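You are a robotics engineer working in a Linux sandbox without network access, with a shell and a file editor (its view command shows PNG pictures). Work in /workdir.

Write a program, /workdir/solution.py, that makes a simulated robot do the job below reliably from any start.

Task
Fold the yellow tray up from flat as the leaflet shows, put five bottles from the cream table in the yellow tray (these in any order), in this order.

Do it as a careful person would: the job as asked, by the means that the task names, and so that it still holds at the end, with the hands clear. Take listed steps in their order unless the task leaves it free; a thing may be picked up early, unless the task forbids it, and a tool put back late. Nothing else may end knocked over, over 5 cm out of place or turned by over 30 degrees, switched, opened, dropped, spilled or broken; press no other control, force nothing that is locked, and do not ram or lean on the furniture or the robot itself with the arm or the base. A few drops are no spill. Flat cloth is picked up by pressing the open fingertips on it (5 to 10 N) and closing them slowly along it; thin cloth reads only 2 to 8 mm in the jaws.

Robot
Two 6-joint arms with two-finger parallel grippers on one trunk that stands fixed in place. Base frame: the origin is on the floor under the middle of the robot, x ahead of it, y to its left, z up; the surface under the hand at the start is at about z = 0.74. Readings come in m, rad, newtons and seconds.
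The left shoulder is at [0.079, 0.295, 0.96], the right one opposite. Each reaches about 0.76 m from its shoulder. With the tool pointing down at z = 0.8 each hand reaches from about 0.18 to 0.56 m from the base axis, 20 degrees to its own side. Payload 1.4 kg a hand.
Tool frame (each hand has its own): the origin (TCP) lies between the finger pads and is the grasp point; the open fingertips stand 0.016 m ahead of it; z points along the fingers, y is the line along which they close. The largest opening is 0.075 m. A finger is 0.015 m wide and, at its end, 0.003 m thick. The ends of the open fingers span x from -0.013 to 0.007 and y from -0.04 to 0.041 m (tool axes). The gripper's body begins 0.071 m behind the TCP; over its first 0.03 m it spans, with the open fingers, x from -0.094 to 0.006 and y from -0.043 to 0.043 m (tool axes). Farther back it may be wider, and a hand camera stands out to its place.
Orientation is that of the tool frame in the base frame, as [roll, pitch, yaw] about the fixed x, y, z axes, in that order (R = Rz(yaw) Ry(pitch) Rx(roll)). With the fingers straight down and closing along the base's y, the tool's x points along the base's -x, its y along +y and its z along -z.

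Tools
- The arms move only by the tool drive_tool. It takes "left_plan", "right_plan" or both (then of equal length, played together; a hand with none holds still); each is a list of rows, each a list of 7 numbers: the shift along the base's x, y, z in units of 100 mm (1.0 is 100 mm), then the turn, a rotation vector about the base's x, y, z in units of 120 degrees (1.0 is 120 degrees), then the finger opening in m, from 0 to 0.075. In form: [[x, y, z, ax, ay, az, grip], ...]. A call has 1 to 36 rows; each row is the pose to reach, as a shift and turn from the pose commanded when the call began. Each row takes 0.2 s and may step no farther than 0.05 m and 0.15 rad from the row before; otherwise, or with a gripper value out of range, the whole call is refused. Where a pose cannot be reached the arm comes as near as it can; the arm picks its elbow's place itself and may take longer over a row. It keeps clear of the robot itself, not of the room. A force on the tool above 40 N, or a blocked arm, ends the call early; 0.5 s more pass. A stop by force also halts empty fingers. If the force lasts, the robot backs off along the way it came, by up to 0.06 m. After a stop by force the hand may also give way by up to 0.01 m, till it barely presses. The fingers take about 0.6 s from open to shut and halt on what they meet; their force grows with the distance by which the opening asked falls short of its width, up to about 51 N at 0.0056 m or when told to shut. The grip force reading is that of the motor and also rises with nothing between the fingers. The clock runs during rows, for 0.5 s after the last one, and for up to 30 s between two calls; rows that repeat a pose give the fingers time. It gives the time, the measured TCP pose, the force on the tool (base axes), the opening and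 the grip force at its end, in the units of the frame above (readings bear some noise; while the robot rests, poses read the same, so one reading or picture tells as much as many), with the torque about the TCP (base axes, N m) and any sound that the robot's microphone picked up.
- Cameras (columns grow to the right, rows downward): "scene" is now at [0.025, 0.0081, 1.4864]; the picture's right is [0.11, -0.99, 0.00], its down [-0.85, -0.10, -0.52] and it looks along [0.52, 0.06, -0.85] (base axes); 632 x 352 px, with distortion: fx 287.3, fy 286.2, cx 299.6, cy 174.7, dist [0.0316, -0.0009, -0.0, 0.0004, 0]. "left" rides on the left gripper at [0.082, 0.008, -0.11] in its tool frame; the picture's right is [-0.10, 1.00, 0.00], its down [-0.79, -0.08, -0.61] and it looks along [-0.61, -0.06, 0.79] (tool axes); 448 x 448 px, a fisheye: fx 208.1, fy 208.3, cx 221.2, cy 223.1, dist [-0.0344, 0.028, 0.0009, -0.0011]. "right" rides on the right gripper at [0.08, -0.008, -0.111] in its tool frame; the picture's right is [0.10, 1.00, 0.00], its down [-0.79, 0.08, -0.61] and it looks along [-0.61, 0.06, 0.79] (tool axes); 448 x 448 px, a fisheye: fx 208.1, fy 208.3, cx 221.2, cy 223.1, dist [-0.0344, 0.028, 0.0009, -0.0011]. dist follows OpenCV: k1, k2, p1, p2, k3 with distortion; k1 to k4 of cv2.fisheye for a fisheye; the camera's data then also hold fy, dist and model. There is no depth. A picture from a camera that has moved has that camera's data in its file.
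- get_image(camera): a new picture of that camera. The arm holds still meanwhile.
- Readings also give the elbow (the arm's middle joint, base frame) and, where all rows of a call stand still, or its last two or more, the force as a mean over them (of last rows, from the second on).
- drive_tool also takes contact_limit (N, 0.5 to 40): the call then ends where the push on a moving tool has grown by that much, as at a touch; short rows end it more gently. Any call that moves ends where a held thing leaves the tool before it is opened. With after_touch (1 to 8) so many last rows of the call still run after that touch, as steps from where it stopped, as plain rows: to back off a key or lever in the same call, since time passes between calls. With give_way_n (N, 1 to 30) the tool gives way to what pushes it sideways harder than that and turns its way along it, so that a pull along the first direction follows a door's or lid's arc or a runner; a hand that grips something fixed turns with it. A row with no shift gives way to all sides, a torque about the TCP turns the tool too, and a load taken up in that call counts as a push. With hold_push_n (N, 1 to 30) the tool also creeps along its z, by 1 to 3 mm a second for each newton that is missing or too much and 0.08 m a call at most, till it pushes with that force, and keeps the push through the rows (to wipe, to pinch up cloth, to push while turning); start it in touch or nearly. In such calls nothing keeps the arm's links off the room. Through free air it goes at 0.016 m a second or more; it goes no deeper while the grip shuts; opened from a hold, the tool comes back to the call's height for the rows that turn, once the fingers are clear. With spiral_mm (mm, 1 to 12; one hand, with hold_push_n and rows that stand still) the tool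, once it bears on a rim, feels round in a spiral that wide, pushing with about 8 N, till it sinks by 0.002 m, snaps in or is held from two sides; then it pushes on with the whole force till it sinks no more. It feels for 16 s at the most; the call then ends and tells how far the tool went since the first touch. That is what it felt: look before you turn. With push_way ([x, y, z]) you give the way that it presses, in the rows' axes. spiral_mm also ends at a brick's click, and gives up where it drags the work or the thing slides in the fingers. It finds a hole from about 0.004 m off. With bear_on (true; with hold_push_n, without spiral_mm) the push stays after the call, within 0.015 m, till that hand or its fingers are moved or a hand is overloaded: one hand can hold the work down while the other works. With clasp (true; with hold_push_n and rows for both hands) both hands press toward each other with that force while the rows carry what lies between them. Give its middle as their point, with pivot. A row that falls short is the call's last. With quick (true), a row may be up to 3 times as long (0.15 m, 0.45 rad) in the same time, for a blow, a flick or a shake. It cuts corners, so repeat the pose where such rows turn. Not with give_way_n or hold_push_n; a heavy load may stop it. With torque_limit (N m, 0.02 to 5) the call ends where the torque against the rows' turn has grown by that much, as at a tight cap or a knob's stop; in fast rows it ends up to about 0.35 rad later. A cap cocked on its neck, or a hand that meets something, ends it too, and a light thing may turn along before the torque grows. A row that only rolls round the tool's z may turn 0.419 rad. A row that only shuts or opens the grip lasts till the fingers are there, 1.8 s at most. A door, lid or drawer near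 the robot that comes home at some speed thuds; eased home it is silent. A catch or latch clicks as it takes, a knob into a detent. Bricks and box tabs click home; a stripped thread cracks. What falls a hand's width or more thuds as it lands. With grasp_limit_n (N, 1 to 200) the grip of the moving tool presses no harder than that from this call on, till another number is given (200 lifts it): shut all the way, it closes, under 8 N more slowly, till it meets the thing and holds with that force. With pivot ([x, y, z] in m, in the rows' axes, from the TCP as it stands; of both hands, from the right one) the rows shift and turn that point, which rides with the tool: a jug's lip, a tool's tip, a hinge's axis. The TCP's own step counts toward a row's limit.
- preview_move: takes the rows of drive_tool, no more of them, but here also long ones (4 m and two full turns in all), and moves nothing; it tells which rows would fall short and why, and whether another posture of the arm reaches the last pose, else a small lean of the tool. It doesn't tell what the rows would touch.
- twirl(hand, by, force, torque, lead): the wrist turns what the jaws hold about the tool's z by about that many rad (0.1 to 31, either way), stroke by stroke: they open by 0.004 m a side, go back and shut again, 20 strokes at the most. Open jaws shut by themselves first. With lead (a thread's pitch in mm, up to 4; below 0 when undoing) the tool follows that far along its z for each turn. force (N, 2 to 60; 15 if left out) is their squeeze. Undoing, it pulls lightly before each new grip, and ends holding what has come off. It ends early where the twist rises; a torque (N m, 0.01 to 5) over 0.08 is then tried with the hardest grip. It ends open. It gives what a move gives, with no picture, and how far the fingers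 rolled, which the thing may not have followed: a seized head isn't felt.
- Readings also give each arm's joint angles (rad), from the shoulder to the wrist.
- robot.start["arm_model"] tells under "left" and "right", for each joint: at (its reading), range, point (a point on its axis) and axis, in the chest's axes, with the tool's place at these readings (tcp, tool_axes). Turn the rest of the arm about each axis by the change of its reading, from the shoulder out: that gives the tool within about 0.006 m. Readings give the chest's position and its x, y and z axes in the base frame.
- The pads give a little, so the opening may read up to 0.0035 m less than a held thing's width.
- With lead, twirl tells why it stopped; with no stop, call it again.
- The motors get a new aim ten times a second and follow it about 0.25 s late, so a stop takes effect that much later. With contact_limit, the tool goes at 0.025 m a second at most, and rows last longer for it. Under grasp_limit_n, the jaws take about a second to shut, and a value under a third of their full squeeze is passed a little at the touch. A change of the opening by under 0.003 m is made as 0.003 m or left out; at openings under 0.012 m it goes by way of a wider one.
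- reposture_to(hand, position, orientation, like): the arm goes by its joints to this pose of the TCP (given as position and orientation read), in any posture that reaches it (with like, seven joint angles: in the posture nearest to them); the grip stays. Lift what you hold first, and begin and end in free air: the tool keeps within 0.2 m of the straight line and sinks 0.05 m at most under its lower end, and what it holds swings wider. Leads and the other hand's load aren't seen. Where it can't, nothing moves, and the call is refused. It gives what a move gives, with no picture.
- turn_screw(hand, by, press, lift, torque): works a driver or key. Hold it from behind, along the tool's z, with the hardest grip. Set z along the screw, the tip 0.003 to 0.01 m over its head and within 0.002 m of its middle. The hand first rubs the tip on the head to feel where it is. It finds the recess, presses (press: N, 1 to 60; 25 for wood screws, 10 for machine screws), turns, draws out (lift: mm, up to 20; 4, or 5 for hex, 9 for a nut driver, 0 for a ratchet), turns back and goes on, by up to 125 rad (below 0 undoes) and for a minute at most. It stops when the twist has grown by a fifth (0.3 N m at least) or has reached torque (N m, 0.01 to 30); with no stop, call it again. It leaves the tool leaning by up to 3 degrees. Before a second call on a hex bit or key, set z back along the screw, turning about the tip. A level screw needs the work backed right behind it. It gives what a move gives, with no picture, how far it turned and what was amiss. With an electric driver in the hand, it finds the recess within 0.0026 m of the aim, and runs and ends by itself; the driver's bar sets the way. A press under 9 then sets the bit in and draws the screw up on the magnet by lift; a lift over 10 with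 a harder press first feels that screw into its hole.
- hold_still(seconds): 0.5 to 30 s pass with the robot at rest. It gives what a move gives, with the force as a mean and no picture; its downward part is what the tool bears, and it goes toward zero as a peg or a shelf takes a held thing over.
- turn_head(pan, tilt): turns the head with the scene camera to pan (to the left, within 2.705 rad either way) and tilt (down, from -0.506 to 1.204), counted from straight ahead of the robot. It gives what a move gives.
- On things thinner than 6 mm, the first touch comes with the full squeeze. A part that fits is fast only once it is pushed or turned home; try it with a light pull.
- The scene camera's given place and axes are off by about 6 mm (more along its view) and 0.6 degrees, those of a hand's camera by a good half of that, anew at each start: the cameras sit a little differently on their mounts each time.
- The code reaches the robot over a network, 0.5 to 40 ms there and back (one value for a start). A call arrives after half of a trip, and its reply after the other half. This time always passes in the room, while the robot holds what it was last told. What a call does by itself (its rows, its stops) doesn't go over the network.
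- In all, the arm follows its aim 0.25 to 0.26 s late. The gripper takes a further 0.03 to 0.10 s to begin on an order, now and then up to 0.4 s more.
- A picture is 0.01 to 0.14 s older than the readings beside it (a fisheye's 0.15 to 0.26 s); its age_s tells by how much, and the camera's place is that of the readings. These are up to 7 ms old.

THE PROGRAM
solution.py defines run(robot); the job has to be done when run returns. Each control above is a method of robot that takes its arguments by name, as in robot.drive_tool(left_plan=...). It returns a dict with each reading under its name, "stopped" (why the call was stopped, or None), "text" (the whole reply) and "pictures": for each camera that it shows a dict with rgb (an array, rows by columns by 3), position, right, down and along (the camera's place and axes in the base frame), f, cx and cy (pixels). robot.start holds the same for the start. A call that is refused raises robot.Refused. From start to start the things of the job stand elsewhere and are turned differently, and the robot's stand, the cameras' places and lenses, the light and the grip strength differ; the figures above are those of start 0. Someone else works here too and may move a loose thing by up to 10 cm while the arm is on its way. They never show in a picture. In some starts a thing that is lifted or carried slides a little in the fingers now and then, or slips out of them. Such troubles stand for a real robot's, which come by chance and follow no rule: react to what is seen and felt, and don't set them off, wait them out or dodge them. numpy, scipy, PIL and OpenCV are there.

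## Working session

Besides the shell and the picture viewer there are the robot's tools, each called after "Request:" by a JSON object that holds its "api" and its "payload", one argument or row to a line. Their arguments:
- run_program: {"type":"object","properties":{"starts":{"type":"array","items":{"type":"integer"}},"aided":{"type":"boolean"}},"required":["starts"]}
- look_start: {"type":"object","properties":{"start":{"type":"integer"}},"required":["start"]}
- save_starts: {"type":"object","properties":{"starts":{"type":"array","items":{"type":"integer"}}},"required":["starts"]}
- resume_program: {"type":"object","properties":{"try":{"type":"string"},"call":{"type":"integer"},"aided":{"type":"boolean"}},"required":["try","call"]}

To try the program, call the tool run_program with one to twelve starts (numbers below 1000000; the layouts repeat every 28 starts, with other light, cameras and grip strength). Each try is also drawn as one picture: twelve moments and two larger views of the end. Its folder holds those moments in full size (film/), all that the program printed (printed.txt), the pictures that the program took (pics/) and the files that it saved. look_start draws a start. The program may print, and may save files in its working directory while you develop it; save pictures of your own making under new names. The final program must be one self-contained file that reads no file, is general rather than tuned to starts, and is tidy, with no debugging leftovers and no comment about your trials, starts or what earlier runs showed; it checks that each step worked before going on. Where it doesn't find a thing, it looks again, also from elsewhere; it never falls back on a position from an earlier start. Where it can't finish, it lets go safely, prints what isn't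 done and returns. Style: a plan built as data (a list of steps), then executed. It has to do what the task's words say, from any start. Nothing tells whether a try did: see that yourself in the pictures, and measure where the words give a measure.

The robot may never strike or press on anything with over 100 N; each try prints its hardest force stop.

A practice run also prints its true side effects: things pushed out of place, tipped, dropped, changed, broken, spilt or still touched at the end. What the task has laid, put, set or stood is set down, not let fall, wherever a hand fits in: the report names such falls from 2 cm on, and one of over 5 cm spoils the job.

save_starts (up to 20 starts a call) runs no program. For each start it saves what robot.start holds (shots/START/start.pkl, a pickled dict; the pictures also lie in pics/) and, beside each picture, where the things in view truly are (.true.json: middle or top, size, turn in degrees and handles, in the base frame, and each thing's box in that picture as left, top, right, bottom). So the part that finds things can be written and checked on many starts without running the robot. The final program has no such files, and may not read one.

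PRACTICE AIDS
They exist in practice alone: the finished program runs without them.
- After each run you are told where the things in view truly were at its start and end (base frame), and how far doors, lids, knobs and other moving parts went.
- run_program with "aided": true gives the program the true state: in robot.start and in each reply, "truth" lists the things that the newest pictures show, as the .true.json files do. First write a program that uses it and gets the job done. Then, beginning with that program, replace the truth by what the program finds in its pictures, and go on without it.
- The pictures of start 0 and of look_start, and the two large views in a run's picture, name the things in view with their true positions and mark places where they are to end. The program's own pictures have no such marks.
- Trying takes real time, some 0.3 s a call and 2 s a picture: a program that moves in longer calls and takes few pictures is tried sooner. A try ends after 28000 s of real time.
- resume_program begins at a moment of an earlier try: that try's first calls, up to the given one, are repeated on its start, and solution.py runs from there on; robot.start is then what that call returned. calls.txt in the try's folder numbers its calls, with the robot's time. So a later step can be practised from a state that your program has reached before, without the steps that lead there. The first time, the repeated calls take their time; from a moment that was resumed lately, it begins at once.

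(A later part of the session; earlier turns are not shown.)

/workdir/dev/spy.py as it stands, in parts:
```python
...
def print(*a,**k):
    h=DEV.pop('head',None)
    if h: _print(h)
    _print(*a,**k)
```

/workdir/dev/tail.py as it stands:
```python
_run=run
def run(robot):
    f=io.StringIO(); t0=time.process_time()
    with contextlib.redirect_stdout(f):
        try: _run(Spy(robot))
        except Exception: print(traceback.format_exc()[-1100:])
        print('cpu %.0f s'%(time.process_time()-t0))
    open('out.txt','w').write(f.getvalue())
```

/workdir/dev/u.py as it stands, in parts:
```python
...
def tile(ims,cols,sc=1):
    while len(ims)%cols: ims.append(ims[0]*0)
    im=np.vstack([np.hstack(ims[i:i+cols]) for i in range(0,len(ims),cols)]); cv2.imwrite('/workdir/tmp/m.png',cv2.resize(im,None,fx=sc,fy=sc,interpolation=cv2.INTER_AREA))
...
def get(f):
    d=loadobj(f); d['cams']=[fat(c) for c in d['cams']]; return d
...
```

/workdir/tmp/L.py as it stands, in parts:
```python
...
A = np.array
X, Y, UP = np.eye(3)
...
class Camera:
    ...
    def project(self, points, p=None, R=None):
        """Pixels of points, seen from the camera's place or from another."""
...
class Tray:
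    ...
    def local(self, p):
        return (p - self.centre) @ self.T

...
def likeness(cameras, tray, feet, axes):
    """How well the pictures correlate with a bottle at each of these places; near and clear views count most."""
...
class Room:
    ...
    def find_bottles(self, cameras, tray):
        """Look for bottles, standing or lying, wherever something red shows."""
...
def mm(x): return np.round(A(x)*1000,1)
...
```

```bash
cd /workdir; cat src/d_rig.py src/i_job.py src/g_room.py
```

```text
# ---------------------------------------------------------------- moving the soft arms

OPEN = .075
TIP = A([0, 0, .016])
STIFFNESS = A([80., 80, 80, 10, 10, 10])                # N m / rad
FRICTION = A([.005, .015, .008, .012, .010, .007])      # rad by which a joint trails its command
STRAIN = .14                                            # rad; a joint that is held off by much more counts as blocked
NO_FORCE = np.zeros(3)


class Way:
    """A waypoint: where a point of the tool is to be, the force that it exerts there, and the creases' angles by then."""

    def __init__(self, p, R, grip, force=NO_FORCE, tool=TIP, rows=1, shape=None):
        self.p, self.R, self.grip, self.force = A(p, float), R, grip, A(force, float)
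        self.tool, self.rows, self.shape = tool, rows, shape or {}

    @property
    def tcp(self):
        return self.p - self.R @ self.tool

    def but(self, shift=0, **changes):
        return Way(**{**vars(self), 'p': self.p + shift, **changes})


def trace(start, ways, step=.03, turn_step=.1):
    """TCP places, axes, openings, forces and tool points along straight lines through the waypoints."""
    rows = []
    tcp, R, grip, force = start.tcp, start.R, start.grip, start.force
    for way in ways:
        first, spin = tcp + R @ way.tool, rotvec(way.R @ R.T)
        count = max(way.rows, math.ceil(max(np.linalg.norm(way.p - first) / step, np.linalg.norm(spin) / turn_step) - .05))
        for f in np.arange(1, count + 1) / count:
            axes = turn(spin * f) @ R
            rows.append((first + (way.p - first) * f - axes @ way.tool, axes, grip + (way.grip - grip) * f,
                         force + (way.force - force) * f, way.tool))
        tcp, R, grip, force, _ = rows[-1]
    return [A(column) for column in zip(*rows)]


class Arm:
    """One arm: its readings, its goal, and what the hand camera has taught about its errors."""

    def __init__(self, side, start):
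        self.side, self.sign = side, 1 if side == 'left' else -1
        self.chain = Chain(start['arm_model'][side], A(start['chest position']), A(start['chest axes']))
        self.read = self.goal = self.order = self.chain.at
        self.grip = self.width = start[side + '_grip_width']
        self.force, self.heading = NO_FORCE, np.zeros(6)
        self.offset, self.play, self.friction = np.zeros(6), np.full(6, .005), FRICTION
        self.mount, self.mount_shift, self.mount_turn = None, np.zeros(3), np.zeros(3)
        self.error, self.doubt = np.zeros(3), A([.02] * 3 + [.07] * 3)
        self.in_step = True

    def joints(self):
        return self.read + self.offset - self.play * self.heading

    def pose(self):
        return self.chain.fk(self.joints())[:2]

    def mounted(self, shift=None, twist=None):
        """The hand camera's true place and axes in the tool frame."""
        shift, twist = (self.mount_shift, self.mount_turn) if shift is None else (shift, twist)
        return TIP + turn(twist) @ (self.mount[0] + shift - TIP), turn(twist) @ self.mount[1]

    def point(self, tool=TIP):
        p, R = self.pose()
        return p + R @ tool

    def aim(self, tool=TIP):
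        """The waypoint last driven to."""
        p, R = self.chain.fk(self.goal)[:2]
        return Way(p + R @ tool, R, self.grip, self.force, tool)

    def levers(self, q, tool):
        p, R, points, axes = self.chain.fk(q)
        return np.cross(axes, (p + (R @ tool[..., None])[..., 0])[..., None, :] - points)

    def felt(self, tool=TIP):
        """The force that the tool exerts, from how far the joints stand off their commands."""
        weight = 1 / (STIFFNESS * FRICTION)
        torque = STIFFNESS * (self.order - self.read - self.friction * self.heading)
        return np.linalg.lstsq(self.levers(self.joints(), tool) * weight[:, None], torque * weight, rcond=None)[0]

    def spheres(self):
        return self.chain.spheres(self.joints(), self.grip)

    def spheres_at(self, way):
        return self.chain.spheres(self.chain.ik(way.tcp, way.R)[0], way.grip)


class Rig:
    """The robot's controls, with the joints' give, friction and offsets made up for."""

    def __init__(self, robot):
        self.robot = robot
        self.arms = {side: Arm(side, robot.start) for side in SIDES}
        self.reply, self.clicked, self.scene = robot.start, False, None
        self.berth = .005           # between the arms; more after the robot has found them too close

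    def note(self, reply):
        if 'left_position' in reply:
            self.reply = reply
            for side, arm in self.arms.items():
                arm.read, arm.width = A(reply[side + '_joint angles'])[JOINTS], reply[side + '_grip_width']
        self.clicked |= 'click' in reply['text']
        self.berth += .01 * ('meet the other arm' in reply['text'])
        return reply

    def move(self, side, ways, step=.03, turn_step=.1, **options):
        arm = self.arms[side]
        p, R, grips, forces, tools = trace(arm.aim(), ways, step, turn_step)
        q, room = arm.chain.ik(p, R)
        if room.min() < -.05:
            raise Trouble(f'the {side} hand cannot reach that far')
        self.drive(side, q, grips, (arm.levers(q, tools) @ forces[..., None])[..., 0], forces, **options)

    def drive(self, side, path, grips, torques, forces, carrying=False, pressing=False, **options):
        """Follow a path of joint angles. A press that is stopped by force has been hard enough, and is wound up."""
        arm, other = self.arms[side], self.arms[OTHER[side]]
        steps, lapses = list(zip(path, grips, torques, forces)), 0
        while steps:
            if not arm.in_step:
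                self.get_in_step(side)
            rows, goal, heading, order = [], arm.goal, arm.heading, arm.order
            for index, (q, grip, torque, force) in enumerate(steps):
                heading = np.clip(heading + (q - goal) / .003, -1, 1)
                give = torque / STIFFNESS
                target = q - arm.offset + heading * (arm.friction + arm.play) + give / max(abs(give).max() / STRAIN, 1)
                target = np.clip(target, arm.chain.range[:, 0] + .005, arm.chain.range[:, 1] - .005)
                (p0, p1), (R0, R1) = arm.chain.fk([order, target])[:2]
                count = math.ceil(max(np.linalg.norm(p1 - p0) / .045, np.linalg.norm(rotvec(R1 @ R0.T)) / .14, .1))
                if len(rows) + count > 36:
                    break
                rows += [(order + (target - order) * k / count, q, heading, grip, force, index) for k in range(1, count + 1)]
                goal, order = q, target
            p, R = arm.chain.fk([arm.order] + [row[0] for row in rows])[:2]
            plan = np.c_[(p[1:] - p[0]) * 10, rotvec(R[1:] @ R[0].T) / math.radians(120),
                         np.clip([row[3] for row in rows], 0, OPEN)]
            reply = self.note(self.robot.drive_tool(**{side + '_plan': plan.tolist()}, **options))
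            stop = reply['stopped'] or ('out of reach' if 'out of reach' in reply['text'] else None)
            where = re.search(r'row (\d+)', stop or '')
            arm.order, arm.goal, arm.heading, arm.grip, arm.force, index = rows[min(int(where[1]), len(rows)) - 1 if where else -1]
            steps = steps[index + (not stop):]
            if reply['stopped']:
                other.order, other.in_step = other.read, False
            if stop:
                arm.order, arm.goal, arm.force, arm.in_step = arm.read, arm.joints(), NO_FORCE, False
                lapses += 1
                if pressing and 'force' in stop and lapses == 1:
                    steps = steps[-1:]
                elif 'left the tool' not in stop or carrying or lapses > 3:
                    raise Trouble(f'the {side} arm was stopped: {stop}')
                if other.force.any():
                    self.move(other.side, [other.aim().but(rows=3)], carrying=True)

    def get_in_step(self, side):
        """After a stop of either arm the commanded pose is unknown; command it anew."""
        arm = self.arms[side]
        p, R = arm.chain.fk(arm.order)[:2]
        with contextlib.suppress(self.robot.Refused):
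            self.note(self.robot.reposture_to(hand=side, position=p.tolist(), like=np.insert(arm.order, 2, 0).tolist(),
                                              orientation=Rotation.from_matrix(R).as_euler('xyz').tolist()))
            arm.in_step = True

    def wait(self, seconds):
        self.note(self.robot.hold_still(seconds=seconds))

    def picture(self, name):
        camera = Camera(self.note(self.robot.get_image(camera=name))['pictures'][name])
        if name in SIDES:
            arm = self.arms[name]
            R = Rotation.from_euler('xyz', self.reply[name + '_orientation']).as_matrix()
            arm.mount = R.T @ (camera.p - self.reply[name + '_position']), R.T @ camera.R
            camera.read, camera.heading, camera.doubt = arm.read, arm.heading, arm.doubt
            (p, R), (place, axes) = arm.pose(), arm.mounted()
            camera.p, camera.R = p + R @ place, R @ axes
        elif self.scene:
            camera.p, camera.R, camera.doubt = *self.scene, A([.002] * 3 + [.003] * 3)
        for side, arm in self.arms.items():
            if side != name:
                camera.hide(arm.spheres(), RADII * 1.2)
        return camera


# ---------------------------------------------------------------- looking and getting about

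TABLE = .74
HOME = {side: Way([.29, y, 1.01], aimed(0, 25), OPEN) for side, y in zip(SIDES, (.26, -.26))}
ALOFT = {side: Way([.30, y, 1.16], aimed(0, 40), OPEN) for side, y in zip(SIDES, (.29, -.29))}


class Hands:
    """What is known of the tray and the room, and moves made with that knowledge."""

    def __init__(self, robot):
        self.rig = Rig(robot)
        self.arms = self.rig.arms
        self.rng = np.random.default_rng(1)
        self.tray, self.room, self.surveyed = Tray([.45, .1, TABLE], 0), None, False
        self.unsure = set()         # creases that were bent since they were last seen
        self.locked = set()         # creases that a latched end holds
        self.loaded = []            # the bottles in the tray, in its frame

    def bottles(self):
        return self.room.bottles + [bottle.placed(self.tray) for bottle in self.loaded]

    def free(self, side, spheres):
        """The least gap between an arm, in each of some postures, and everything else."""
        gaps = [self.room.gaps(spheres), spheres[..., 2] - TABLE - BULK - (0 if self.surveyed else HEIGHT),
                self.tray.distances(spheres).min(-1) - BULK]
        gaps += [bottle.distance(spheres) - BULK for bottle in self.bottles()]
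        return np.minimum(np.min(gaps, (0, -1)), apart(spheres, self.arms[OTHER[side]].spheres()) - .02)

    def travel(self, side, way):
        """Take a hand through free air to a waypoint in the base frame, round whatever is in the way."""
        arm = self.arms[side]
        chain = arm.chain
        end, room = chain.ik(way.tcp - arm.error, way.R)
        if room < -.05:
            raise Trouble(f'the {side} hand cannot reach that far')

        def raised(q, shift):
            p, R = chain.fk(q)[:2]
            return np.clip(chain.ik(p + shift, R)[0], chain.range[:, 0] + .06, chain.range[:, 1] - .06)

        def route(vias):
            knots = A([arm.goal, *vias, end])
            along = np.r_[0, np.cumsum(np.linalg.norm(np.diff(knots, axis=0) * [1.3, 1.3, 1.3, 1, 1, .7], axis=1) + 1e-6)]
            count = math.ceil(along[-1] / .1) + 2
            share = np.arange(1, count + 1) / count
            eased = (share - .1 * np.sin(2 * np.pi * share)) * along[-1]
            path = np.stack([np.interp(eased, along, joint) for joint in knots.T], 1)
            grips = arm.grip + (way.grip - arm.grip) * np.clip(2 * share - .5, 0, 1)
            gaps = self.free(side, chain.spheres(np.r_[[arm.goal], path], np.r_[arm.grip, grips]))
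            wanted = np.minimum(.02, np.minimum(gaps[0] + .03 * eased, gaps[-1] + .03 * (along[-1] - eased)))
            return (gaps[1:] - wanted).min() - .001 * along[-1], path, grips

        middle, home = (arm.goal + end) / 2, chain.ik(HOME[side].tcp, HOME[side].R)[0]
        plans = [[]] + [[raised(arm.goal, UP * a), raised(middle, UP * b), raised(end, UP * c)] for a, b, c in (
            (0, .05, 0), (.04, .08, .04), (.08, .12, .08), (.13, .16, .13))] + [[raised(arm.goal, UP * .06), home, raised(end, UP * .06)]]
        plans += [[raised(q, self.rng.normal(0, .04, 3) + UP * .07) for q in (arm.goal, middle, end)] for _ in range(40)]
        routes = []
        for vias in plans:
            routes.append(route(vias))
            if routes[-1][0] > -.005:
                break
        _, path, grips = max(routes, key=lambda r: r[0])
        if max(r[0] for r in routes) < -.02:
            raise Trouble(f'no free way for the {side} hand')
        self.rig.drive(side, path, grips, np.zeros((len(path), 6)), np.zeros((len(path), 3)))

    def rest(self, side, ahead=()):
        """Take an idle hand home, or aloft if the other arm is in the way, now or in some postures ahead."""
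        arm, others = self.arms[side], A([self.arms[OTHER[side]].spheres(), *ahead])
        way = max(HOME[side], ALOFT[side], key=lambda way: min(apart(arm.spheres_at(way), others).min(), .05))
        if np.linalg.norm(arm.aim().p - way.p) > .025 or arm.grip < OPEN:
            self.travel(side, way)

    def go_home(self):
        for side in SIDES * 2:
            self.rest(side)

    def go(self, side, ways, step=.012, **options):
        """Follow waypoints given in the tray frame."""
        bends = {hinge: angle for way in ways for hinge, angle in way.shape.items() if hinge not in self.locked}
        self.unsure.update(bends)
        self.rig.move(side, [way.but(-self.arms[side].error) for way in self.tray.place(ways)], step, **options)
        self.tray.angles.update(bends)

    def push(self, side, ways, limit):
        """Follow waypoints one by one against a load, each time adding the force that was felt at the last."""
        load = NO_FORCE
        for way in ways:
            self.go(side, [way.but(force=load)], .006)
            load = self.arms[side].felt(way.tool) @ self.tray.T
            if np.linalg.norm(load) > limit:
                raise Trouble(f'the {side} hand met too much resistance')

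    def where(self, side, tool=TIP):
        return self.tray.local(self.arms[side].point(tool) + self.arms[side].error)

    def picture(self, name):
        """A picture for seeing the tray in, with the bottles masked."""
        camera = self.rig.picture(name)
        for bottle in self.bottles():
            camera.hide(bottle.foot + np.outer([.015, .035, .058], bottle.axis), np.full(3, .023))
        return camera

    def fit(self, cameras, hinges=()):
        """Fit the tray and some of its creases to the pictures, and tell whether they show it about where it is thought to be."""
        tray, hinges = self.tray.folded({}), [hinge for hinge in HINGES if hinge in hinges]
< truncated lines 294-353 >
...          self.rig.picture(side)
            for way in self.viewpoints(side, 6):
                with contextlib.suppress(Trouble):
                    self.travel(side, way)
                camera, seen = self.rig.picture(side), self.tray.folded({})
                (expected, agreed), = track(seen, [camera], radii=(30, 22, 16, 12, 8, 6, 4, 3, 3, 3))
                if agreed > max(40, .7 * expected):
                    views.setdefault(arm, []).append((camera, seen))
                    self.tray = calibrate(views, blank)
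            if len(views.get(arm, ())) < 4:
                raise Trouble(f'the {side} camera did not make out the blank')
            self.travel(side, HOME[side])
        for arm in views:
            arm.doubt = A([.003] * 3 + [.012] * 3)

    def margins(self, choice, tray, others=(), shortlist=200, firm=(), loose=None):
        """The least room to the arm's limits, the room, the other arm's spheres and the bottles, for the settings that could be best."""
        chain = self.arms[choice.side].chain
        q, room = chain.ik(tray.at(choice.p), tray.T @ choice.R)
        bound, margins = np.minimum(np.minimum(room.min(1) / 10, choice.own), ENOUGH), np.full(len(room), -1.)
        hopes = worth(bound) - choice.costs
        order = np.argsort(-hopes)[:shortlist]
        for listed in np.array_split(order, math.ceil(len(order) / 20)):
            if (worth(margins) - choice.costs).max() >= hopes[listed[0]]:
                break
            spheres = chain.spheres(q[listed], choice.grip[listed])
            gaps = [self.room.gaps(spheres).min(-1), self.room.bottle_gaps(spheres, BULK, firm, loose)]
            margins[listed] = np.minimum(bound[listed], np.min(gaps + [apart(spheres, other) - self.rig.berth for other in others], (0, 2)))
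        return margins

    def best(self, choice, tray, margins):
        index, chain = np.argmax(worth(margins) - choice.costs), self.arms[choice.side].chain
        q = chain.ik(tray.at(choice.p[index]), tray.T @ choice.R[index])[0]
        return Work(choice, index, margins[index], chain.spheres(q, choice.grip[index]))

    def choose(self, choice, others=(), **options):
        return self.best(choice, self.tray, self.margins(choice, self.tray, others, **options))

    def leeway(self, tray, firm):
        """How far the tray keeps from the room and the bottles, and where its floor is pressed on from the table's edge."""
        floor, rim = tray.at([(v, e * u, 0) for v, u in ((-HALF_WIDTH, .075), (-.04, HALF_LENGTH)) for e in (1, -1)]), tray.rim()
        return min(self.room.gaps(rim, .004).min(), floor[:, 0].min() - self.room.near - .005, self.room.bottle_gaps(rim, .01, firm) - .002)

    def placing(self, tray, hold, choices, firm=()):
        """Where a hand with this hold should slide the tray for the work ahead: stations on the way, hold and works."""
        room, start, merit, best = self.room, self.leeway(tray, firm), -1, ([tray], None, [])
        places = [Tray([x, y, TABLE], yaw, tray.angles) for x in np.arange(max(room.near + .08, .34), .58, .02)
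                  for y in np.arange(room.right + .2, min(room.left - .2, .3), .035) for yaw in range(-42, 43, 12)]
        efforts = [.01 * np.linalg.norm(place.centre - tray.centre) + 2e-5 * abs(place.yaw - tray.yaw) + .001 for place in places]
        holding = self.margins(hold, tray, firm=firm)
        least = sum((choice.costs + np.maximum(ENOUGH - choice.own, 0)).min() for choice in choices)
        for cost, place in sorted([(0, tray), *zip(efforts, places)], key=lambda pair: pair[0]):
            if holding.max() - least - cost <= merit + .0015:
                break
            margin, works = min(holding.max(), self.leeway(place, firm) + .002), []
            for choice in choices:
                if worth(margin) - cost <= merit:
                    break
                works.append(self.best(choice, place, self.margins(choice, place, shortlist=6, firm=firm)))
                margin, cost = min(margin, works[-1].margin), cost + works[-1].cost
            if worth(margin) - cost > merit:
                stations = [Tray(tray.centre + (place.centre - tray.centre) * f, tray.yaw + (place.yaw - tray.yaw) * f, tray.angles)
                            for f in np.linspace(0, 1, 6)]
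                margins = np.min([holding, *(self.margins(hold, station, firm=firm) for station in stations[1::2])], 0)
                grip = self.best(hold, tray, np.minimum(margins, margin))
                if grip.merit - cost > merit and min(self.leeway(station, firm) for station in stations) >= min(start, 0) - .002:
                    merit, best = grip.merit - cost, (stations, grip, works)
        return best

# ---------------------------------------------------------------- the bottles

BOTTLES, RADIUS, CAP, HEIGHT, WEIGHT = 5, .019, .015, .076, 1.1
# Marks on and round a bottle: height, sideways offset, radius, and the three hues there as against the table's.
STRIPES = ((.006, -.36, .06, -.3), (.016, -.18, -.08, -.17), (.025, -.09, -.4, -.33), (.035, .72, .06, -.28),
           (.042, .5, .54, -.15), (.052, .09, .66, 0))
MARKS = A([(h, w, RADIUS, *hues) for h, *hues in STRIPES for w in (-.014, 0, .014)]
          + [(HEIGHT, w, 0, -.06, -.14, .1) for w in (-.008, 0, .008)]
          + [(h, w, 0, 0, 0, 0) for h in (.005, .028, .048) for w in (-.024, .024)]
          + [(-.007, w, RADIUS, 0, 0, 0) for w in (-.008, .008)])


class Bottle:
    def __init__(self, foot, axis=UP):
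        self.foot, self.axis = A(foot, float), A(axis, float)

    @property
    def middle(self):
        return self.foot + self.axis * HEIGHT / 2

    @property
    def standing(self):
        return self.axis[2] > .5

    def seen_from(self, tray):
        return Bottle(tray.local(self.foot), self.axis @ tray.T)

    def placed(self, tray):
        return Bottle(tray.at(self.foot), tray.T @ self.axis)

    def distance(self, points):
        offset = points - self.foot
        along = offset @ self.axis
        out = np.sqrt(abs(dot(offset, offset) - along ** 2)) - np.interp(along, [.06, .07], [RADIUS, CAP])
        return np.hypot(np.maximum(out, 0), np.maximum(np.maximum(along - HEIGHT, -along), 0))


def likeness(cameras, tray, feet, axes):
    """How well the pictures correlate with a bottle at each of these places; near and clear views count most."""
    total, weights = 0, .02
    for camera in cameras:
        side = unit(np.cross(axes, camera.p - feet))
        height, offset, radius = MARKS.T[:3, :, None]
        points = (feet[:, None] + axes[:, None] * height + side[:, None] * offset
                  + np.cross(side, axes)[:, None] * np.sqrt(np.maximum(radius ** 2 - offset ** 2, 0)))
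        pixels, line = camera.project(points), feet + axes * .025 - camera.p
        distance = np.linalg.norm(line, axis=1)
        covered = cast(tray.frames(), camera.p, unit(line)) < distance - RADIUS
        shown = (1 - sample(camera.hidden, pixels, 1, 0))[..., None] + 1e-9
        seen, model = (shown * (hues - (shown * hues).sum(1, keepdims=True) / shown.sum(1, keepdims=True))
                       for hues in (np.stack([sample(hue, pixels) for hue in camera.hues], -1), MARKS[:, 3:]))
        weight = shown.mean((1, 2)) ** 4 * ~covered * np.minimum(.3 / distance, 2) ** 3
        total = total + weight * (seen * model).sum((1, 2)) / np.sqrt(((seen ** 2).sum((1, 2)) + .1) * ((model ** 2).sum((1, 2)) + .1))
        weights = weights + weight
    return total / weights


def refine(bottle, cameras, tray, spans=(.012, .003)):
    """Move a bottle to where it fits the pictures best, and tell how well."""
    for span in spans:
        shifts = A(list(itertools.product(*[np.linspace(-span, span, 9)] * 2, [0] if bottle.standing else span * A([-900, -450, 0, 450, 900]))))
        axes = Rotation.from_rotvec(np.radians(shifts[:, 2:]) * UP).apply(bottle.axis)
        middles = bottle.middle + shifts * [1, 1, 0]
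        scores = likeness(cameras, tray, middles - axes * HEIGHT / 2, axes)
        weight = np.maximum(scores - scores.max() + .04, 0)
        bottle.axis = unit(weight @ axes)
        bottle.foot = weight @ middles / weight.sum() - bottle.axis * HEIGHT / 2
    return scores.max()


# ---------------------------------------------------------------- the room

LEAN = .35              # how far the leaflet leans back at the least, for its height
FINGERS = 2 * len(FINGER)
BACK = np.r_[np.tile(.016 - FINGER[:, 2], 2), np.full(len(RADII) - FINGERS, .1)]    # how far behind the fingertips
BULK = RADII + np.interp(BACK, [0, .03, .1], [0, .002, .008])


class Room:
    """The table's edges, the leaflet and the bottles, as the cameras show them."""

    def __init__(self, tray):
        """Until it is surveyed, the room is taken to be as tight as the blank allows."""
        x, y, self.z = tray.centre
        self.near, self.left, self.right, self.bottles = x - .1, max(y + .34, .39), y - .34, []
        self.leaflet = np.eye(2), A([x + .14, y - .3, 0]), A([x + .4, y + .3, self.z + .28])

    def gaps(self, spheres, radii=BULK):
        """From each sphere to the robot's stand, its arms' pedestals, the wall, the counter and the leaflet."""
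        axes, low, high = self.leaflet
        turned = np.concatenate([spheres[..., :2] @ axes - [LEAN, 0] * np.maximum(spheres[..., 2:] - self.z, 0), spheres[..., 2:]], -1)
        mirrored = np.where([0, 1, 0], abs(spheres), spheres)
        return np.min([box_distance(spheres, [-1, -1, 0], [.158, 1, .865]), self.left + .01 - spheres[..., 1],
                       box_distance(mirrored, [.079, .295, 0], [.079, .295, .96]) - .06,
                       box_distance(spheres, [self.near + .02, -2, 0], [2, self.right - .03, self.z + .13]),
                       box_distance(turned, low, high)], 0) - radii

    def bottle_gaps(self, spheres, radii, firm, loose=None):
        """From each set of spheres to the nearest bottle. Loose ones can be set aside, so they count as a near miss at worst."""
        loose = [bottle for bottle in self.bottles if bottle not in firm] if loose is None else loose
        return np.min([np.ones(spheres.shape[:-2]), *(np.maximum((bottle.distance(spheres) - radii).min(-1), least)
                                                     for bottles, least in ((firm, -1), (loose, .005)) for bottle in bottles)], 0)

    def find_edges(self, cameras, tray):
        grid = Map(tray.centre[:2] - [.35, .6], tray.centre[:2] + [.2, .6], self.z, .004)
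        lights, (x, y, _) = [], tray.centre
        for camera in cameras:
            pixels = camera.project(grid.points)
            useless = (sample(camera.arms, pixels, 1, 0) > 0) | (grown(sample(camera.card, pixels) > .5, 2) > 0)
            lights.append(np.where(useless, np.nan, np.log(sample(camera.light, pixels) + 10)))
        self.near = self.edge(lights[0][::-1, abs(grid.y - y) < .3], grid.x[::-1], x - .08)
        band = (grid.x > self.near + .01) & (grid.x < self.near + .25)
        self.left = self.edge(lights[1][band].T, grid.y, y + .25)
        self.right = self.edge(lights[0][band].T[::-1], grid.y[::-1], y - .25)

    @staticmethod
    def edge(light, places, begin):
        """The first place from begin on where most of a band of the table turns dark."""
        drop = np.ma.masked_invalid(light[:-4] - light[4:])
        drop = np.ma.median(drop, axis=1).filled(0) * (drop.count(axis=1) >= 5)
        for i in range(np.argmin(abs(places - begin)), len(drop) - 4):
            if drop[i] > .12:
                return places[i + 2 + np.argmax(drop[i:i + 4])]
        raise Trouble('an edge of the table was not found')

    def find_leaflet(self, camera, tray):
        """The leaflet's foot is the strongest straight line a little short of its yellow drawings."""
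        grid = Map([tray.centre[0] + .1, self.right], [tray.centre[0] + .55, self.left + .1], self.z, .004)
        drawn = (sample(camera.card, camera.project(grid.points)) > .3) & (grown(grid.draw(tray.outlines()), 4) == 0)
        for bottle in self.bottles:
            drawn &= bottle.distance(camera.p + (grid.points - camera.p) * (1 - .05 / (camera.p[2] - self.z))) > .02
        points = grid.points[cv2.morphologyEx(drawn.astype(np.uint8), cv2.MORPH_OPEN, np.ones((3, 3), np.uint8)) > 0]
        if len(points) < 200:
            raise Trouble('the leaflet was not found')
        lines = []
        for yaw in range(-36, 37, 2):
            axes = about(UP, yaw)
            local = points @ axes
            front = np.percentile(local[:, 0], 1)
            strip = Map([front - .1, -.13], [front - .004, .13], self.z, .003)
            places = (strip.points + Y * local[local[:, 0] < front + .1, 1].mean()) @ axes.T
            pixels = camera.project(places)
            light = np.log(sample(camera.light, pixels) + 10)
            profile = np.stack([light, 3 * sample(camera.yellow, pixels) / np.exp(light)])
            usable = (grown(sample(camera.card, pixels) > .2, 2) + sample(camera.hidden, pixels, 1, 0) == 0) & (tray.distances(places).min(-1) > .012)
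            step = abs(np.median((profile[:, 2:] - profile[:, :-2]) * (usable[2:] & usable[:-2]), axis=2)).sum(0)
            lines.append((step.max(), strip.x[1 + np.argmax(step)], axes))
        _, front, axes = max(lines, key=lambda line: line[0])
        eye, local = camera.p @ axes, points @ axes
        upright = eye + (local - eye) * ((front + .03 - eye[0]) / (local[:, 0] - eye[0]))[:, None]
        low, high = np.percentile(upright[:, 1], [1, 99])
        self.leaflet = axes[:2, :2], A([front - .008, low - .025, 0]), A([front + .15, high + .04, self.z + .28])

    def find_bottles(self, cameras, tray):
        """Look for bottles, standing or lying, wherever something red shows."""
        grid = Map([self.near, self.right], [self.near + .6, self.left], self.z, .005)
        reds = [sample(camera.hues[0], camera.project(grid.points + .032 * UP), np.nan) for camera in cameras]
        places = grid.points[grown(np.any([red > np.nanmedian(red) + .35 for red in reds], 0), 4) > 0]
        self.bottles = []
        if not len(places):
            return
        poses = [(places, UP)] + [(places[::3] + UP * RADIUS - axis * HEIGHT / 2, axis)
                                  for axis in (swing(X, heading, Y) for heading in range(0, 360, 20))]
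        feet, axes = np.concatenate([p for p, _ in poses]), np.concatenate([np.broadcast_to(a, p.shape) for p, a in poses])
        possible = np.all([tray.distances(feet + axes * h).min(-1) > .01 for h in (.02, .04, .06)], 0)
        scores = likeness(cameras, tray, feet, axes) * possible - .15 * (axes[:, 2] < .5)
        while scores.max() > (.45 if len(self.bottles) < BOTTLES else .65):
            bottle = Bottle(feet[np.argmax(scores)], axes[np.argmax(scores)])
            refine(bottle, cameras, tray, (.005,))
            self.bottles.append(bottle)
            scores[np.min([bottle.distance(feet + axes * h) for h in (.015, .03, .06)], 0) < .014] = 0
```

```bash
cd /workdir; ls runs/098_start121* | head -80; cat dev/z3.py; cat mk3.sh; cat dev/h.py | head -120
```

```text
calls.txt
ck_0.pkl
ck_1.pkl
ck_10.pkl
ck_11.pkl
ck_12.pkl
ck_13.pkl
ck_14.pkl
ck_15.pkl
ck_16.pkl
ck_17.pkl
ck_18.pkl
ck_2.pkl
ck_3.pkl
ck_4.pkl
ck_5.pkl
ck_6.pkl
ck_7.pkl
ck_8.pkl
ck_9.pkl
film
film.png
out.txt
pics
printed.txt
solution.py
x_036.pkl
x_038.pkl
x_041.pkl
x_043.pkl
x_045.pkl
x_047.pkl
x_050.pkl
x_052.pkl
x_058.pkl
x_064.pkl
x_066.pkl
x_072.pkl
x_075.pkl
x_077.pkl
x_079.pkl
x_081.pkl
x_084.pkl
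x_086.pkl
x_088.pkl
x_090.pkl
x_092.pkl
x_095.pkl
x_097.pkl
x_103.pkl
x_105.pkl
x_111.pkl
x_113.pkl
x_120.pkl
x_124.pkl
x_127.pkl
x_129.pkl
x_133.pkl
x_135.pkl
x_139.pkl
x_145.pkl
x_147.pkl
x_153.pkl
x_156.pkl
x_158.pkl
x_162.pkl
x_164.pkl
x_168.pkl
x_170.pkl
x_177.pkl
x_183.pkl
x_185.pkl
x_191.pkl
x_194.pkl
x_196.pkl
x_203.pkl
x_205.pkl
x_235.pkl
x_237.pkl
x_243.pkl
def run(robot):
    j=Job(robot); DEV['loud']=True; DEV['keep']=True; steps(j)
#!/bin/bash
cd /workdir; cat src/*.py dev/h.py dev/spy.py "$@" dev/tail.py > solution.py; cat src/*.py dev/h.py > tmp/L.py; python3 -m py_compile solution.py

# ===== dev harness
import os, pickle, io, contextlib, traceback, time
np.set_printoptions(precision=4, suppress=True, linewidth=200)
def mm(x): return np.round(A(x)*1000,1)
class _P(pickle.Pickler):
    def reducer_override(s,o):
        if type(o).__name__=='function' and o.__module__==__name__: return (dict,([('__fn__',o.__name__)],))
        if not isinstance(o,type) and globals().get(type(o).__name__) is type(o) and type(o).__module__==__name__: return (dict,([('__cls__',type(o).__name__),*o.__dict__.items()],))
        return NotImplemented
def loadobj(f):
    memo={}
    def fix(o):
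        if isinstance(o,dict):
            if id(o) in memo: return memo[id(o)]
            if '__fn__' in o: return globals()[o['__fn__']]
            d={k:fix(v) for k,v in o.items()}
            if '__cls__' in d: C=globals()[d.pop('__cls__')]; x=C.__new__(C); x.__dict__.update(d); d=x
            memo[id(o)]=d; return d
        if isinstance(o,list): return [fix(v) for v in o]
        if isinstance(o,tuple): return tuple(fix(v) for v in o)
        return o
    raw=pickle.load(open(f,'rb')); return fix(raw)
def dumpobj(o,f):
    with open(f,'wb') as h: _P(h).dump(o)
TN={('wall',1):'front wall',('wall',-1):'back wall'}
for _e,_s in((1,'right'),(-1,'left')): TN.update({('ear',1,_e):_s+' front ear',('ear',-1,_e):_s+' back ear',('outer',_e):_s+' outer wall',('top',_e):_s+' wall top',('inner',_e):_s+' inner wall'})
DEV=dict(calls=0,truth={},bottles=[],pics=0,quiet=False)
class Spy:
    def __init__(s,r): s.r=r; s.start=r.start; s.take(r.start)
    def take(s,r):
        for t in r.get('truth',[]):
            if t['name']!='bottle': DEV['truth'][t['name'].replace('yellow tray','').strip()]=t
        if 'truth' in r: DEV['bottles']=[t for t in r['truth'] if t['name']=='bottle']
    def __getattr__(s,n):
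        f=getattr(s.r,n)
        if not callable(f) or n=='Refused': return f
        def g(**k):
            r=f(**k); DEV['calls']+=1; s.take(r); DEV['time']=r.get('time',DEV.get('time'))
            extra=[l for l in r['text'].split('\n') if not l.startswith(('left_','right_','chest','head','time','left joints','right joints','stops so far'))]
            if extra and n!='get_image': print('   note:',DEV['calls'],[e[:260] for e in extra])
            return r
        return g
def truth():
    m=-1 if '' in DEV['truth'] and DEV['truth']['']['yaw']%360>180 else 1
    return {k:DEV['truth'].get(TN[(k[0],*(m*x for x in k[1:]))],{}).get('now',0.) for k in TN}
def truetray():
    t=DEV['truth']['']; return Tray([*t['centre'][:2],.74],t['yaw']%180-90)
def tang(full=False):
    t=truth(); old=DEV.setdefault('shown',{}); ks=[k for k,v in t.items() if (abs(v)>.7 if full else abs(v-old.get(k,0))>1.5)]; old.update({k:t[k] for k in ks})
    return ' '.join(k[0][0]+''.join('+' if v>0 else '-' for v in k[1:])+'=%.0f'%t[k] for k in ks)
def save(name,job):
    r=job.rig.robot; job.rig.robot=None; dumpobj((job,dict(DEV)),f'ck_{name}.pkl'); job.rig.robot=r; print('CHECKPOINT',name,'call',DEV['calls'])
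def load(robot,run,name):
    job,d=loadobj(f'/workdir/runs/{run}/ck_{name}.pkl'); DEV.update(d); job.rig.robot=robot; vars(job.rig).setdefault('berth',.005); return job
def slim(cam):
    c=Camera.__new__(Camera); c.__dict__={k:v for k,v in cam.__dict__.items() if k not in('light','yellow','card','hues','hidden')}; return c
def fat(c):
    arms=c.arms; c.read_colours(); c.arms=arms; c.hidden|=arms; return c
def keep(job,cams,name):
    dumpobj(dict(cams=[slim(c) for c in cams],tray=job.tray,room=job.room,truth=truth(),all=DEV['truth'],bottles=DEV['bottles'],arms=job.rig.arms,hinges=DEV.get('hinges')),f'x_{name}.pkl')
def resync(j,call):
    j.rig.note(j.rig.robot.start); DEV['calls']=call
    for a in j.arms.values(): a.order=a.read; a.goal=a.joints(); a.force=NO_FORCE; a.in_step=False; a.grip=a.width
```

```bash
cd /workdir; ls runs/098_start121 | tail -40; tail -30 runs/098_start121/out.txt | cut -c1-250; cat dev/q33.py; cat dev/u.py; sed -n 95,135p src/i_job.py
```

```text
x_129.pkl
x_133.pkl
x_135.pkl
x_139.pkl
x_145.pkl
x_147.pkl
x_153.pkl
x_156.pkl
x_158.pkl
x_162.pkl
x_164.pkl
x_168.pkl
x_170.pkl
x_177.pkl
x_183.pkl
x_185.pkl
x_191.pkl
x_194.pkl
x_196.pkl
x_203.pkl
x_205.pkl
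x_235.pkl
x_237.pkl
x_243.pkl
x_248.pkl
x_280.pkl
x_282.pkl
x_292.pkl
x_301.pkl
x_310.pkl
x_318.pkl
x_334.pkl
x_340.pkl
x_346.pkl
x_349.pkl
x_352.pkl
x_358.pkl
x_361.pkl
x_367.pkl
x_370.pkl
  fit 346 OK [[112, 77], [116, 87], [117, 87]] moved [ 4.1 -1. ] -0.5  | 
  bottles [[0.47, -0.02], [0.5, -0.09], [0.44, -0.08], [0.45, 0.05], [0.53, -0.02]]
  loaded [[-2.0, 1.0], [31.0, -67.0], [-28.0, -64.0], [-25.0, 64.0]]
!! TROUBLE 19 call 346 a bottle is not in its place | w+=90 e++=90 e+-=90 w-=90 e-+=90 e--=90 o+=90 t+=90 i+=90 o-=90 t-=90 i-=90 | w+=89 w-=91 e++=90 e-+=90 o+=89 t+=91 i+=88 e+-=90 e--=90 o-=89 t-=91 i-=88
  fit 349 OK [[112, 76], [116, 88], [117, 85]] moved [ 0.4 -0.2] -0.1  | 
  bottles [[0.47, -0.02], [0.5, -0.09], [0.44, -0.08], [0.45, 0.05]]
  loaded [[-2.0, 1.0], [31.0, -67.0], [-28.0, -64.0], [-25.0, 64.0]]
## 18 put bottle 5 in the tray t=836.4
  fit 352 OK [[112, 76], [116, 89], [117, 87]] moved [0.1 0. ] -0.0  | 
  bottles [[0.47, -0.02], [0.5, -0.09], [0.44, -0.08], [0.45, 0.05]]
  loaded [[-2.0, 1.0], [31.0, -66.0], [-28.0, -64.0], [-25.0, 64.0]]
!! TROUBLE 18 call 355 the left hand cannot reach that far | w+=90 e++=90 e+-=90 w-=90 e-+=90 e--=90 o+=90 t+=90 i+=90 o-=90 t-=90 i-=90 | w+=89 w-=91 e++=90 e-+=90 o+=89 t+=91 i+=88 e+-=90 e--=90 o-=89 t-=91 i-=88
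  fit 358 OK [[112, 78], [116, 88], [117, 88]] moved [ 0. -0.] -0.0  | 
  bottles [[0.47, -0.02], [0.5, -0.09], [0.44, -0.08], [0.45, 0.05]]
  loaded [[-2.0, 1.0], [31.0, -66.0], [-28.0, -64.0], [-25.0, 64.0]]
## 18 put bottle 5 in the tray t=836.4
  fit 361 OK [[112, 77], [116, 88], [117, 88]] moved [-0.  0.] 0.0  | 
  bottles [[0.47, -0.02], [0.5, -0.09], [0.44, -0.08], [0.45, 0.05]]
  loaded [[-2.0, 1.0], [31.0, -67.0], [-28.0, -64.0], [-25.0, 64.0]]
!! TROUBLE 18 call 364 the left hand cannot reach that far | w+=90 e++=90 e+-=90 w-=90 e-+=90 e--=90 o+=90 t+=90 i+=90 o-=90 t-=90 i-=90 | w+=89 w-=91 e++=90 e-+=90 o+=89 t+=91 i+=88 e+-=90 e--=90 o-=89 t-=91 i-=88
  fit 367 OK [[112, 77], [116, 88], [117, 87]] moved [ 0.  -0.1] -0.0  | 
  bottles [[0.47, -0.02], [0.5, -0.09], [0.44, -0.08], [0.45, 0.05]]
  loaded [[-2.0, 1.0], [31.0, -66.0], [-28.0, -64.0], [-25.0, 64.0]]
## 18 put bottle 5 in the tray t=836.4
  fit 370 OK [[112, 75], [116, 87], [117, 88]] moved [-0.   0.1] 0.0  | 
  bottles [[0.47, -0.02], [0.5, -0.09], [0.44, -0.08], [0.45, 0.05], [0.53, -0.02]]
  loaded [[-2.0, 0.0], [31.0, -66.0], [-28.0, -64.0], [-25.0, 64.0]]
!! TROUBLE 18 call 373 the left hand cannot reach that far | w+=90 e++=90 e+-=90 w-=90 e-+=90 e--=90 o+=90 t+=90 i+=90 o-=90 t-=90 i-=90 | w+=89 w-=91 e++=90 e-+=90 o+=89 t+=91 i+=88 e+-=90 e--=90 o-=89 t-=91 i-=88
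GAVE UP
cpu 122 s
exec(open('/workdir/dev/u.py').read())
ims=[]
for f in sys.argv[1:]:
    d=get(f'/workdir/runs/{f}.pkl'); c=d['cams'][0]; t=d['tray'].folded({}); print(track(t,[c])); im=overlay(c,t); im[c.hidden>0]=im[c.hidden>0]//2+A([60,0,0],np.uint8); ims.append(im)
tile(ims,len(ims),1.3)
import sys,pickle,json,glob,os
exec(open('/workdir/tmp/L.py').read())
def lay(n):
    st=pickle.load(open(f'/workdir/shots/{n}/start.pkl','rb')); th={}
    for f in glob.glob(f'/workdir/shots/{n}/pics/*.true.json'):
        d=json.load(open(f)); d=d if isinstance(d,list) else d['things']
        for t in d: th[(t['name'],tuple(np.round(t['centre'],2)) if t['name']=='bottle' else 0)]=t
    t=th['yellow tray',0]; tray=Tray([*t['centre'][:2],.74],t['yaw']%180-90)
    return st,tray,A([t['centre'] for k,t in th.items() if k[0]=='bottle']),th
def tile(ims,cols,sc=1):
    while len(ims)%cols: ims.append(ims[0]*0)
    im=np.vstack([np.hstack(ims[i:i+cols]) for i in range(0,len(ims),cols)]); cv2.imwrite('/workdir/tmp/m.png',cv2.resize(im,None,fx=sc,fy=sc,interpolation=cv2.INTER_AREA))
def topview(cam,room,tray,b=()):
    m=Map([.15,tray.centre[1]-.47],[.9,tray.centre[1]+.47],.74,.003); px=cam.project(m.points).astype(np.float32)
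    im=cv2.remap(cam.rgb,px[...,0],px[...,1],cv2.INTER_LINEAR)[:,:,::-1].copy(); f=lambda p:tuple(int(v) for v in ((A(p[:2])-m.low)/m.cell)[::-1])
    cv2.rectangle(im,f([room.near,room.right]),f([1,room.left]),(255,0,0),1)
    R,lo,hi=room.leaflet; cv2.polylines(im,[A([f(R@A(p)) for p in((lo[0],lo[1]),(lo[0],hi[1]),(hi[0],hi[1]),(hi[0],lo[1]))])],True,(0,0,255),1)
    for p in b: cv2.circle(im,f(p),2,(255,0,255),-1)
    for o in room.bottles: cv2.circle(im,f(o.middle),7,(0,255,0) if o.standing else (0,0,255),1)
    return im[::-1,::-1].copy()
def get(f):
    d=loadobj(f); d['cams']=[fat(c) for c in d['cams']]; return d
def overlay(cam,tray,r=3,dots=True):
    im=cam.rgb[:,:,::-1].copy(); k=1; o=0
    if not cam.fisheye:
        x0,y0=np.clip(cam.project(tray.centre).astype(int)-100,0,[432,152]); im=cv2.resize(im[y0:y0+200,x0:x0+200],(448,448),interpolation=cv2.INTER_CUBIC); k=448/200; o=A([x0,y0])-.5+.5/k
    e=Edges(cam,tray.frames(),r)
    if dots:
        for p,f,off in zip(e.pixels,e.found,e.off): cv2.circle(im,tuple(((p-o)*k*16).astype(int).tolist()),16,(255,0,0) if f and abs(off)<1.5 else (0,0,255),-1,shift=4)
    return im
class Fake:
    def __init__(s,st): s.start=st
def runs(pat='*'): return sorted(glob.glob(f'/workdir/runs/{pat}'),key=lambda s:(int(os.path.basename(s).split('_')[0]),s))

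    def where(self, side, tool=TIP):
        return self.tray.local(self.arms[side].point(tool) + self.arms[side].error)

    def picture(self, name):
        """A picture for seeing the tray in, with the bottles masked."""
        camera = self.rig.picture(name)
        for bottle in self.bottles():
            camera.hide(bottle.foot + np.outer([.015, .035, .058], bottle.axis), np.full(3, .023))
        return camera

    def fit(self, cameras, hinges=()):
        """Fit the tray and some of its creases to the pictures, and tell whether they show it about where it is thought to be."""
        tray, hinges = self.tray.folded({}), [hinge for hinge in HINGES if hinge in hinges]
        if hinges:
            track(tray, cameras, hinges)
            tray = tray.folded(self.tray.angles)
        for hinge in reversed(hinges):
            if hinge[0] == 'outer':
                guess(tray, cameras, hinge)
        for hinge in hinges:
            if hinge[0] in ('wall', 'ear'):
                guess(tray, cameras, hinge)
        loose = [hinge for hinge in hinges if hinge[0] == 'wall' or (hinge[0] in ('ear', 'outer') and tray.angles[hinge] <= TURNED_IN)]
        expected, agreed = track(tray, cameras, loose).sum(0)
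        share = 1 / 3 if self.loaded and len(cameras) == 1 else 1 / 2
        if agreed < max(20, expected * share) or length(tray.centre - self.tray.centre) > .026:
            return False
        self.tray = tray
        self.unsure -= set(hinges)
        return True

    def look(self, side, hinges=(), tool=TIP):
        """Learn from a hand's camera where the hand truly is beside the tray, and with the scene camera how some creases stand."""
        arm, camera = self.arms[side], self.picture(side)
        if not self.fit([camera, self.picture('scene')] if hinges else [camera], hinges):
            raise Trouble(f'the {side} camera does not show the tray as expected')
        place, axes = arm.mounted()
        arm.error = camera.p + camera.R @ axes.T @ (tool - place) - arm.point(tool)

    def land(self, side, way):
```

```bash
cd /workdir; cat > dev/q50.py <<'E'
exec(open('/workdir/dev/u.py').read())
d=get('/workdir/runs/098_start121/x_346.pkl')
for b in d['bottles']: print(np.round(b['centre'],3), mm(d['tray'].local(A(b['centre']))))
for b in d['room'].bottles: print('known',b.foot,b.axis)
ims=[]
for c in d['cams']:
    im=c.rgb[:,:,::-1].copy()
    if not c.fisheye:
        x0,y0=np.clip(c.project(d['tray'].centre).astype(int)-60,0,[432,232]); im=cv2.resize(im[y0:y0+120,x0:x0+120],(448,448),interpolation=cv2.INTER_CUBIC)
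    ims.append(im)
tile(ims,3,1.3)
room=d['room']; room.find_bottles(d['cams'],d['tray'])
for b in room.bottles: print('found',mm(d['tray'].local(b.middle)),b.axis,likeness(d['cams'],d['tray'],b.foot[None],b.axis[None]))
for b in d['bottles']:
    f=A([*b['centre'][:2],.743]); print(mm(d['tray'].local(f)),[likeness([c],d['tray'],f[None],UP[None]) for c in d['cams']],likeness(d['cams'],d['tray'],f[None],UP[None]))
E
python3 dev/q50.py; cat dev/spy.py | head -150
```

```text
[0.458 0.048 0.781] [-15.8  66.4  41. ]
[ 0.443 -0.079  0.781] [-19.1 -61.4  41. ]
[ 0.475 -0.018  0.781] [ 7.2  2.3 41. ]
[0.504 0.045 0.781] [30.2 67.7 41. ]
[ 0.501 -0.086  0.781] [ 39.3 -63.   41. ]
found [-1.5  0.1 38. ] [0. 0. 1.] [0.7319]
found [ 30.8 -67.3  38. ] [0. 0. 1.] [0.6322]
found [-27.3 -64.2  38. ] [0. 0. 1.] [0.5842]
found [-24.1  63.9  38. ] [0. 0. 1.] [0.5852]
[-15.8  66.4   3. ] [array([-0.0177]), array([0.2146]), array([0.3231])] [0.2454]
[-19.1 -61.4   3. ] [array([0.003]), array([0.1793]), array([0.2047])] [0.1852]
[7.2 2.3 3. ] [array([0.054]), array([0.2948]), array([0.3309])] [0.3051]
[30.2 67.7  3. ] [array([0.1373]), array([0.347]), array([0.338])] [0.3465]
[ 39.3 -63.    3. ] [array([0.0999]), array([0.3232]), array([0.275])] [0.2949]

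# ---- dev tracing
def est(j,keys=None): return ' '.join(k[0][0]+''.join('+' if v>0 else '-' for v in k[1:])+'=%.0f'%v for k,v in j.tray.angles.items() if (k in keys if keys else abs(v)>.7))
def wrapm(cls,name,after):
    f=getattr(cls,name)
    def g(s,*a,**k):
        r=f(s,*a,**k); after(s,r,*a,**k); return r
    g.__name__=name; setattr(cls,name,g)
def sw(w): return '%s %s %s m%d'%(w.side,w.script.__name__,{k:(int(v) if abs(v)>=1 else round(float(v),3)) if np.isscalar(v) else (v[0].foot.round(3).tolist(),'S' if v[0].standing else 'L%d'%bearing(v[0].axis),v[1]) if k=='goal' else np.round(v,3).tolist() for k,v in w.setting.items() if k not in('s','e','bottle')},w.margin*1000)
_track=track
def track(*a,**k):
    r=_track(*a,**k); DEV['agree']=r.tolist(); return r
_fit=Hands.fit
def fit(j,cams,hinges=()):
    hinges=list(hinges); c0=j.tray.centre; y0=j.tray.yaw; DEV['pics']+=1
    DEV['hinges']=hinges
    if DEV.get('keep') or hinges: keep(j,cams,'%03d'%DEV['calls'])
    r=_fit(j,cams,hinges)
    if not r and not(DEV.get('keep') or hinges): keep(j,cams,'%03d'%DEV['calls'])
    ag=A(DEV['agree']).sum(0)
    if hinges or not r or DEV.get('loud') or ag[1]<.7*ag[0]: print('  fit',DEV['calls'],'OK' if r else 'FAIL',DEV['agree'],'moved',mm(j.tray.centre-c0)[:2],'%.1f'%(j.tray.yaw-y0),est(j,hinges) if hinges else '','|',(' '.join('%.0f'%truth()[k] for k in hinges) if hinges else tang()) if DEV['truth'] else '')
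    return r
Hands.fit=fit
_app=Job.approach
def approach(j,w): print(' >',DEV['calls'],sw(w)); _app(j,w)
Job.approach=approach
_mb=Job.move_bottle
def move_bottle(j,w,b):
    print(' >',DEV['calls'],sw(w),b.foot[:2].round(3),'' if b.standing else 'LYING'); _mb(j,w,b)
Job.move_bottle=move_bottle
def _go(j,r,side,ways,*a,**k):
    if DEV.get('loud'):
        w=ways[-1]; arm=j.arms[side]; print('   go',DEV['calls'],'lag',mm(j.where(side,w.tool)-w.p),'f',np.round(arm.felt(w.tool)@j.tray.T,1),'w',arm.width,tang())
wrapm(Hands,'go',_go)
wrapm(Hands,'land',lambda j,r,side,way:print('  landed',mm(j.where(side,way.tool)-way.p)))
wrapm(Hands,'placing',lambda j,r,*a:print('  place (%.2f %.2f %.0f) -> (%.2f %.2f %.0f) margin %.0f'%(*r[0][0].centre[:2],r[0][0].yaw,*r[0][-1].centre[:2],r[0][-1].yaw,r[1].margin*1000 if r[1] else -99)))
wrapm(Room,'find_bottles',lambda s,r,*a:print('  bottles',[b.foot[:2].round(2).tolist()+([] if b.standing else ['L']) for b in s.bottles]))
_real_run=run
wrapm(Job,'count_bottles',lambda j,r,*a:print('  loaded',[mm(b.foot[:2]).round().tolist() for b in j.loaded]) if j.loaded else 0)
def steps(j,first=0,last=99,tries=None):
    mish=[0]*len(PLAN); again=False; DEV.setdefault('ck',0)
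    while max(mish)<(tries or DEV.get('tries',TRIES)):
        i=0
        try:
            if again and j.surveyed: j.recover()
            for i,(name,f,args) in enumerate(PLAN):
                if first<=i<=last:
                    c=DEV['calls']; buf=io.StringIO()
                    DEV['head']='## %d %s t=%s'%(i,name,DEV.get('time')); getattr(j,f.__name__)(*args)
                    if DEV['calls']>c: save(str(i)+('_%d'%DEV['calls'] if os.path.exists(f'ck_{i}.pkl') else ''),j)
            print('ALL DONE t',DEV.get('time'),'mishaps',sum(mish)); return
        except (Trouble,j.rig.robot.Refused) as t:
            print('!! TROUBLE',i,'call',DEV['calls'],t,'|',est(j),'|',tang(1) if DEV['truth'] else ''); mish[i]+=1; again=True; first=0
    print('GAVE UP'); j.let_go()
_print=print
def print(*a,**k):
    h=DEV.pop('head',None)
    if h: _print(h)
    _print(*a,**k)
```

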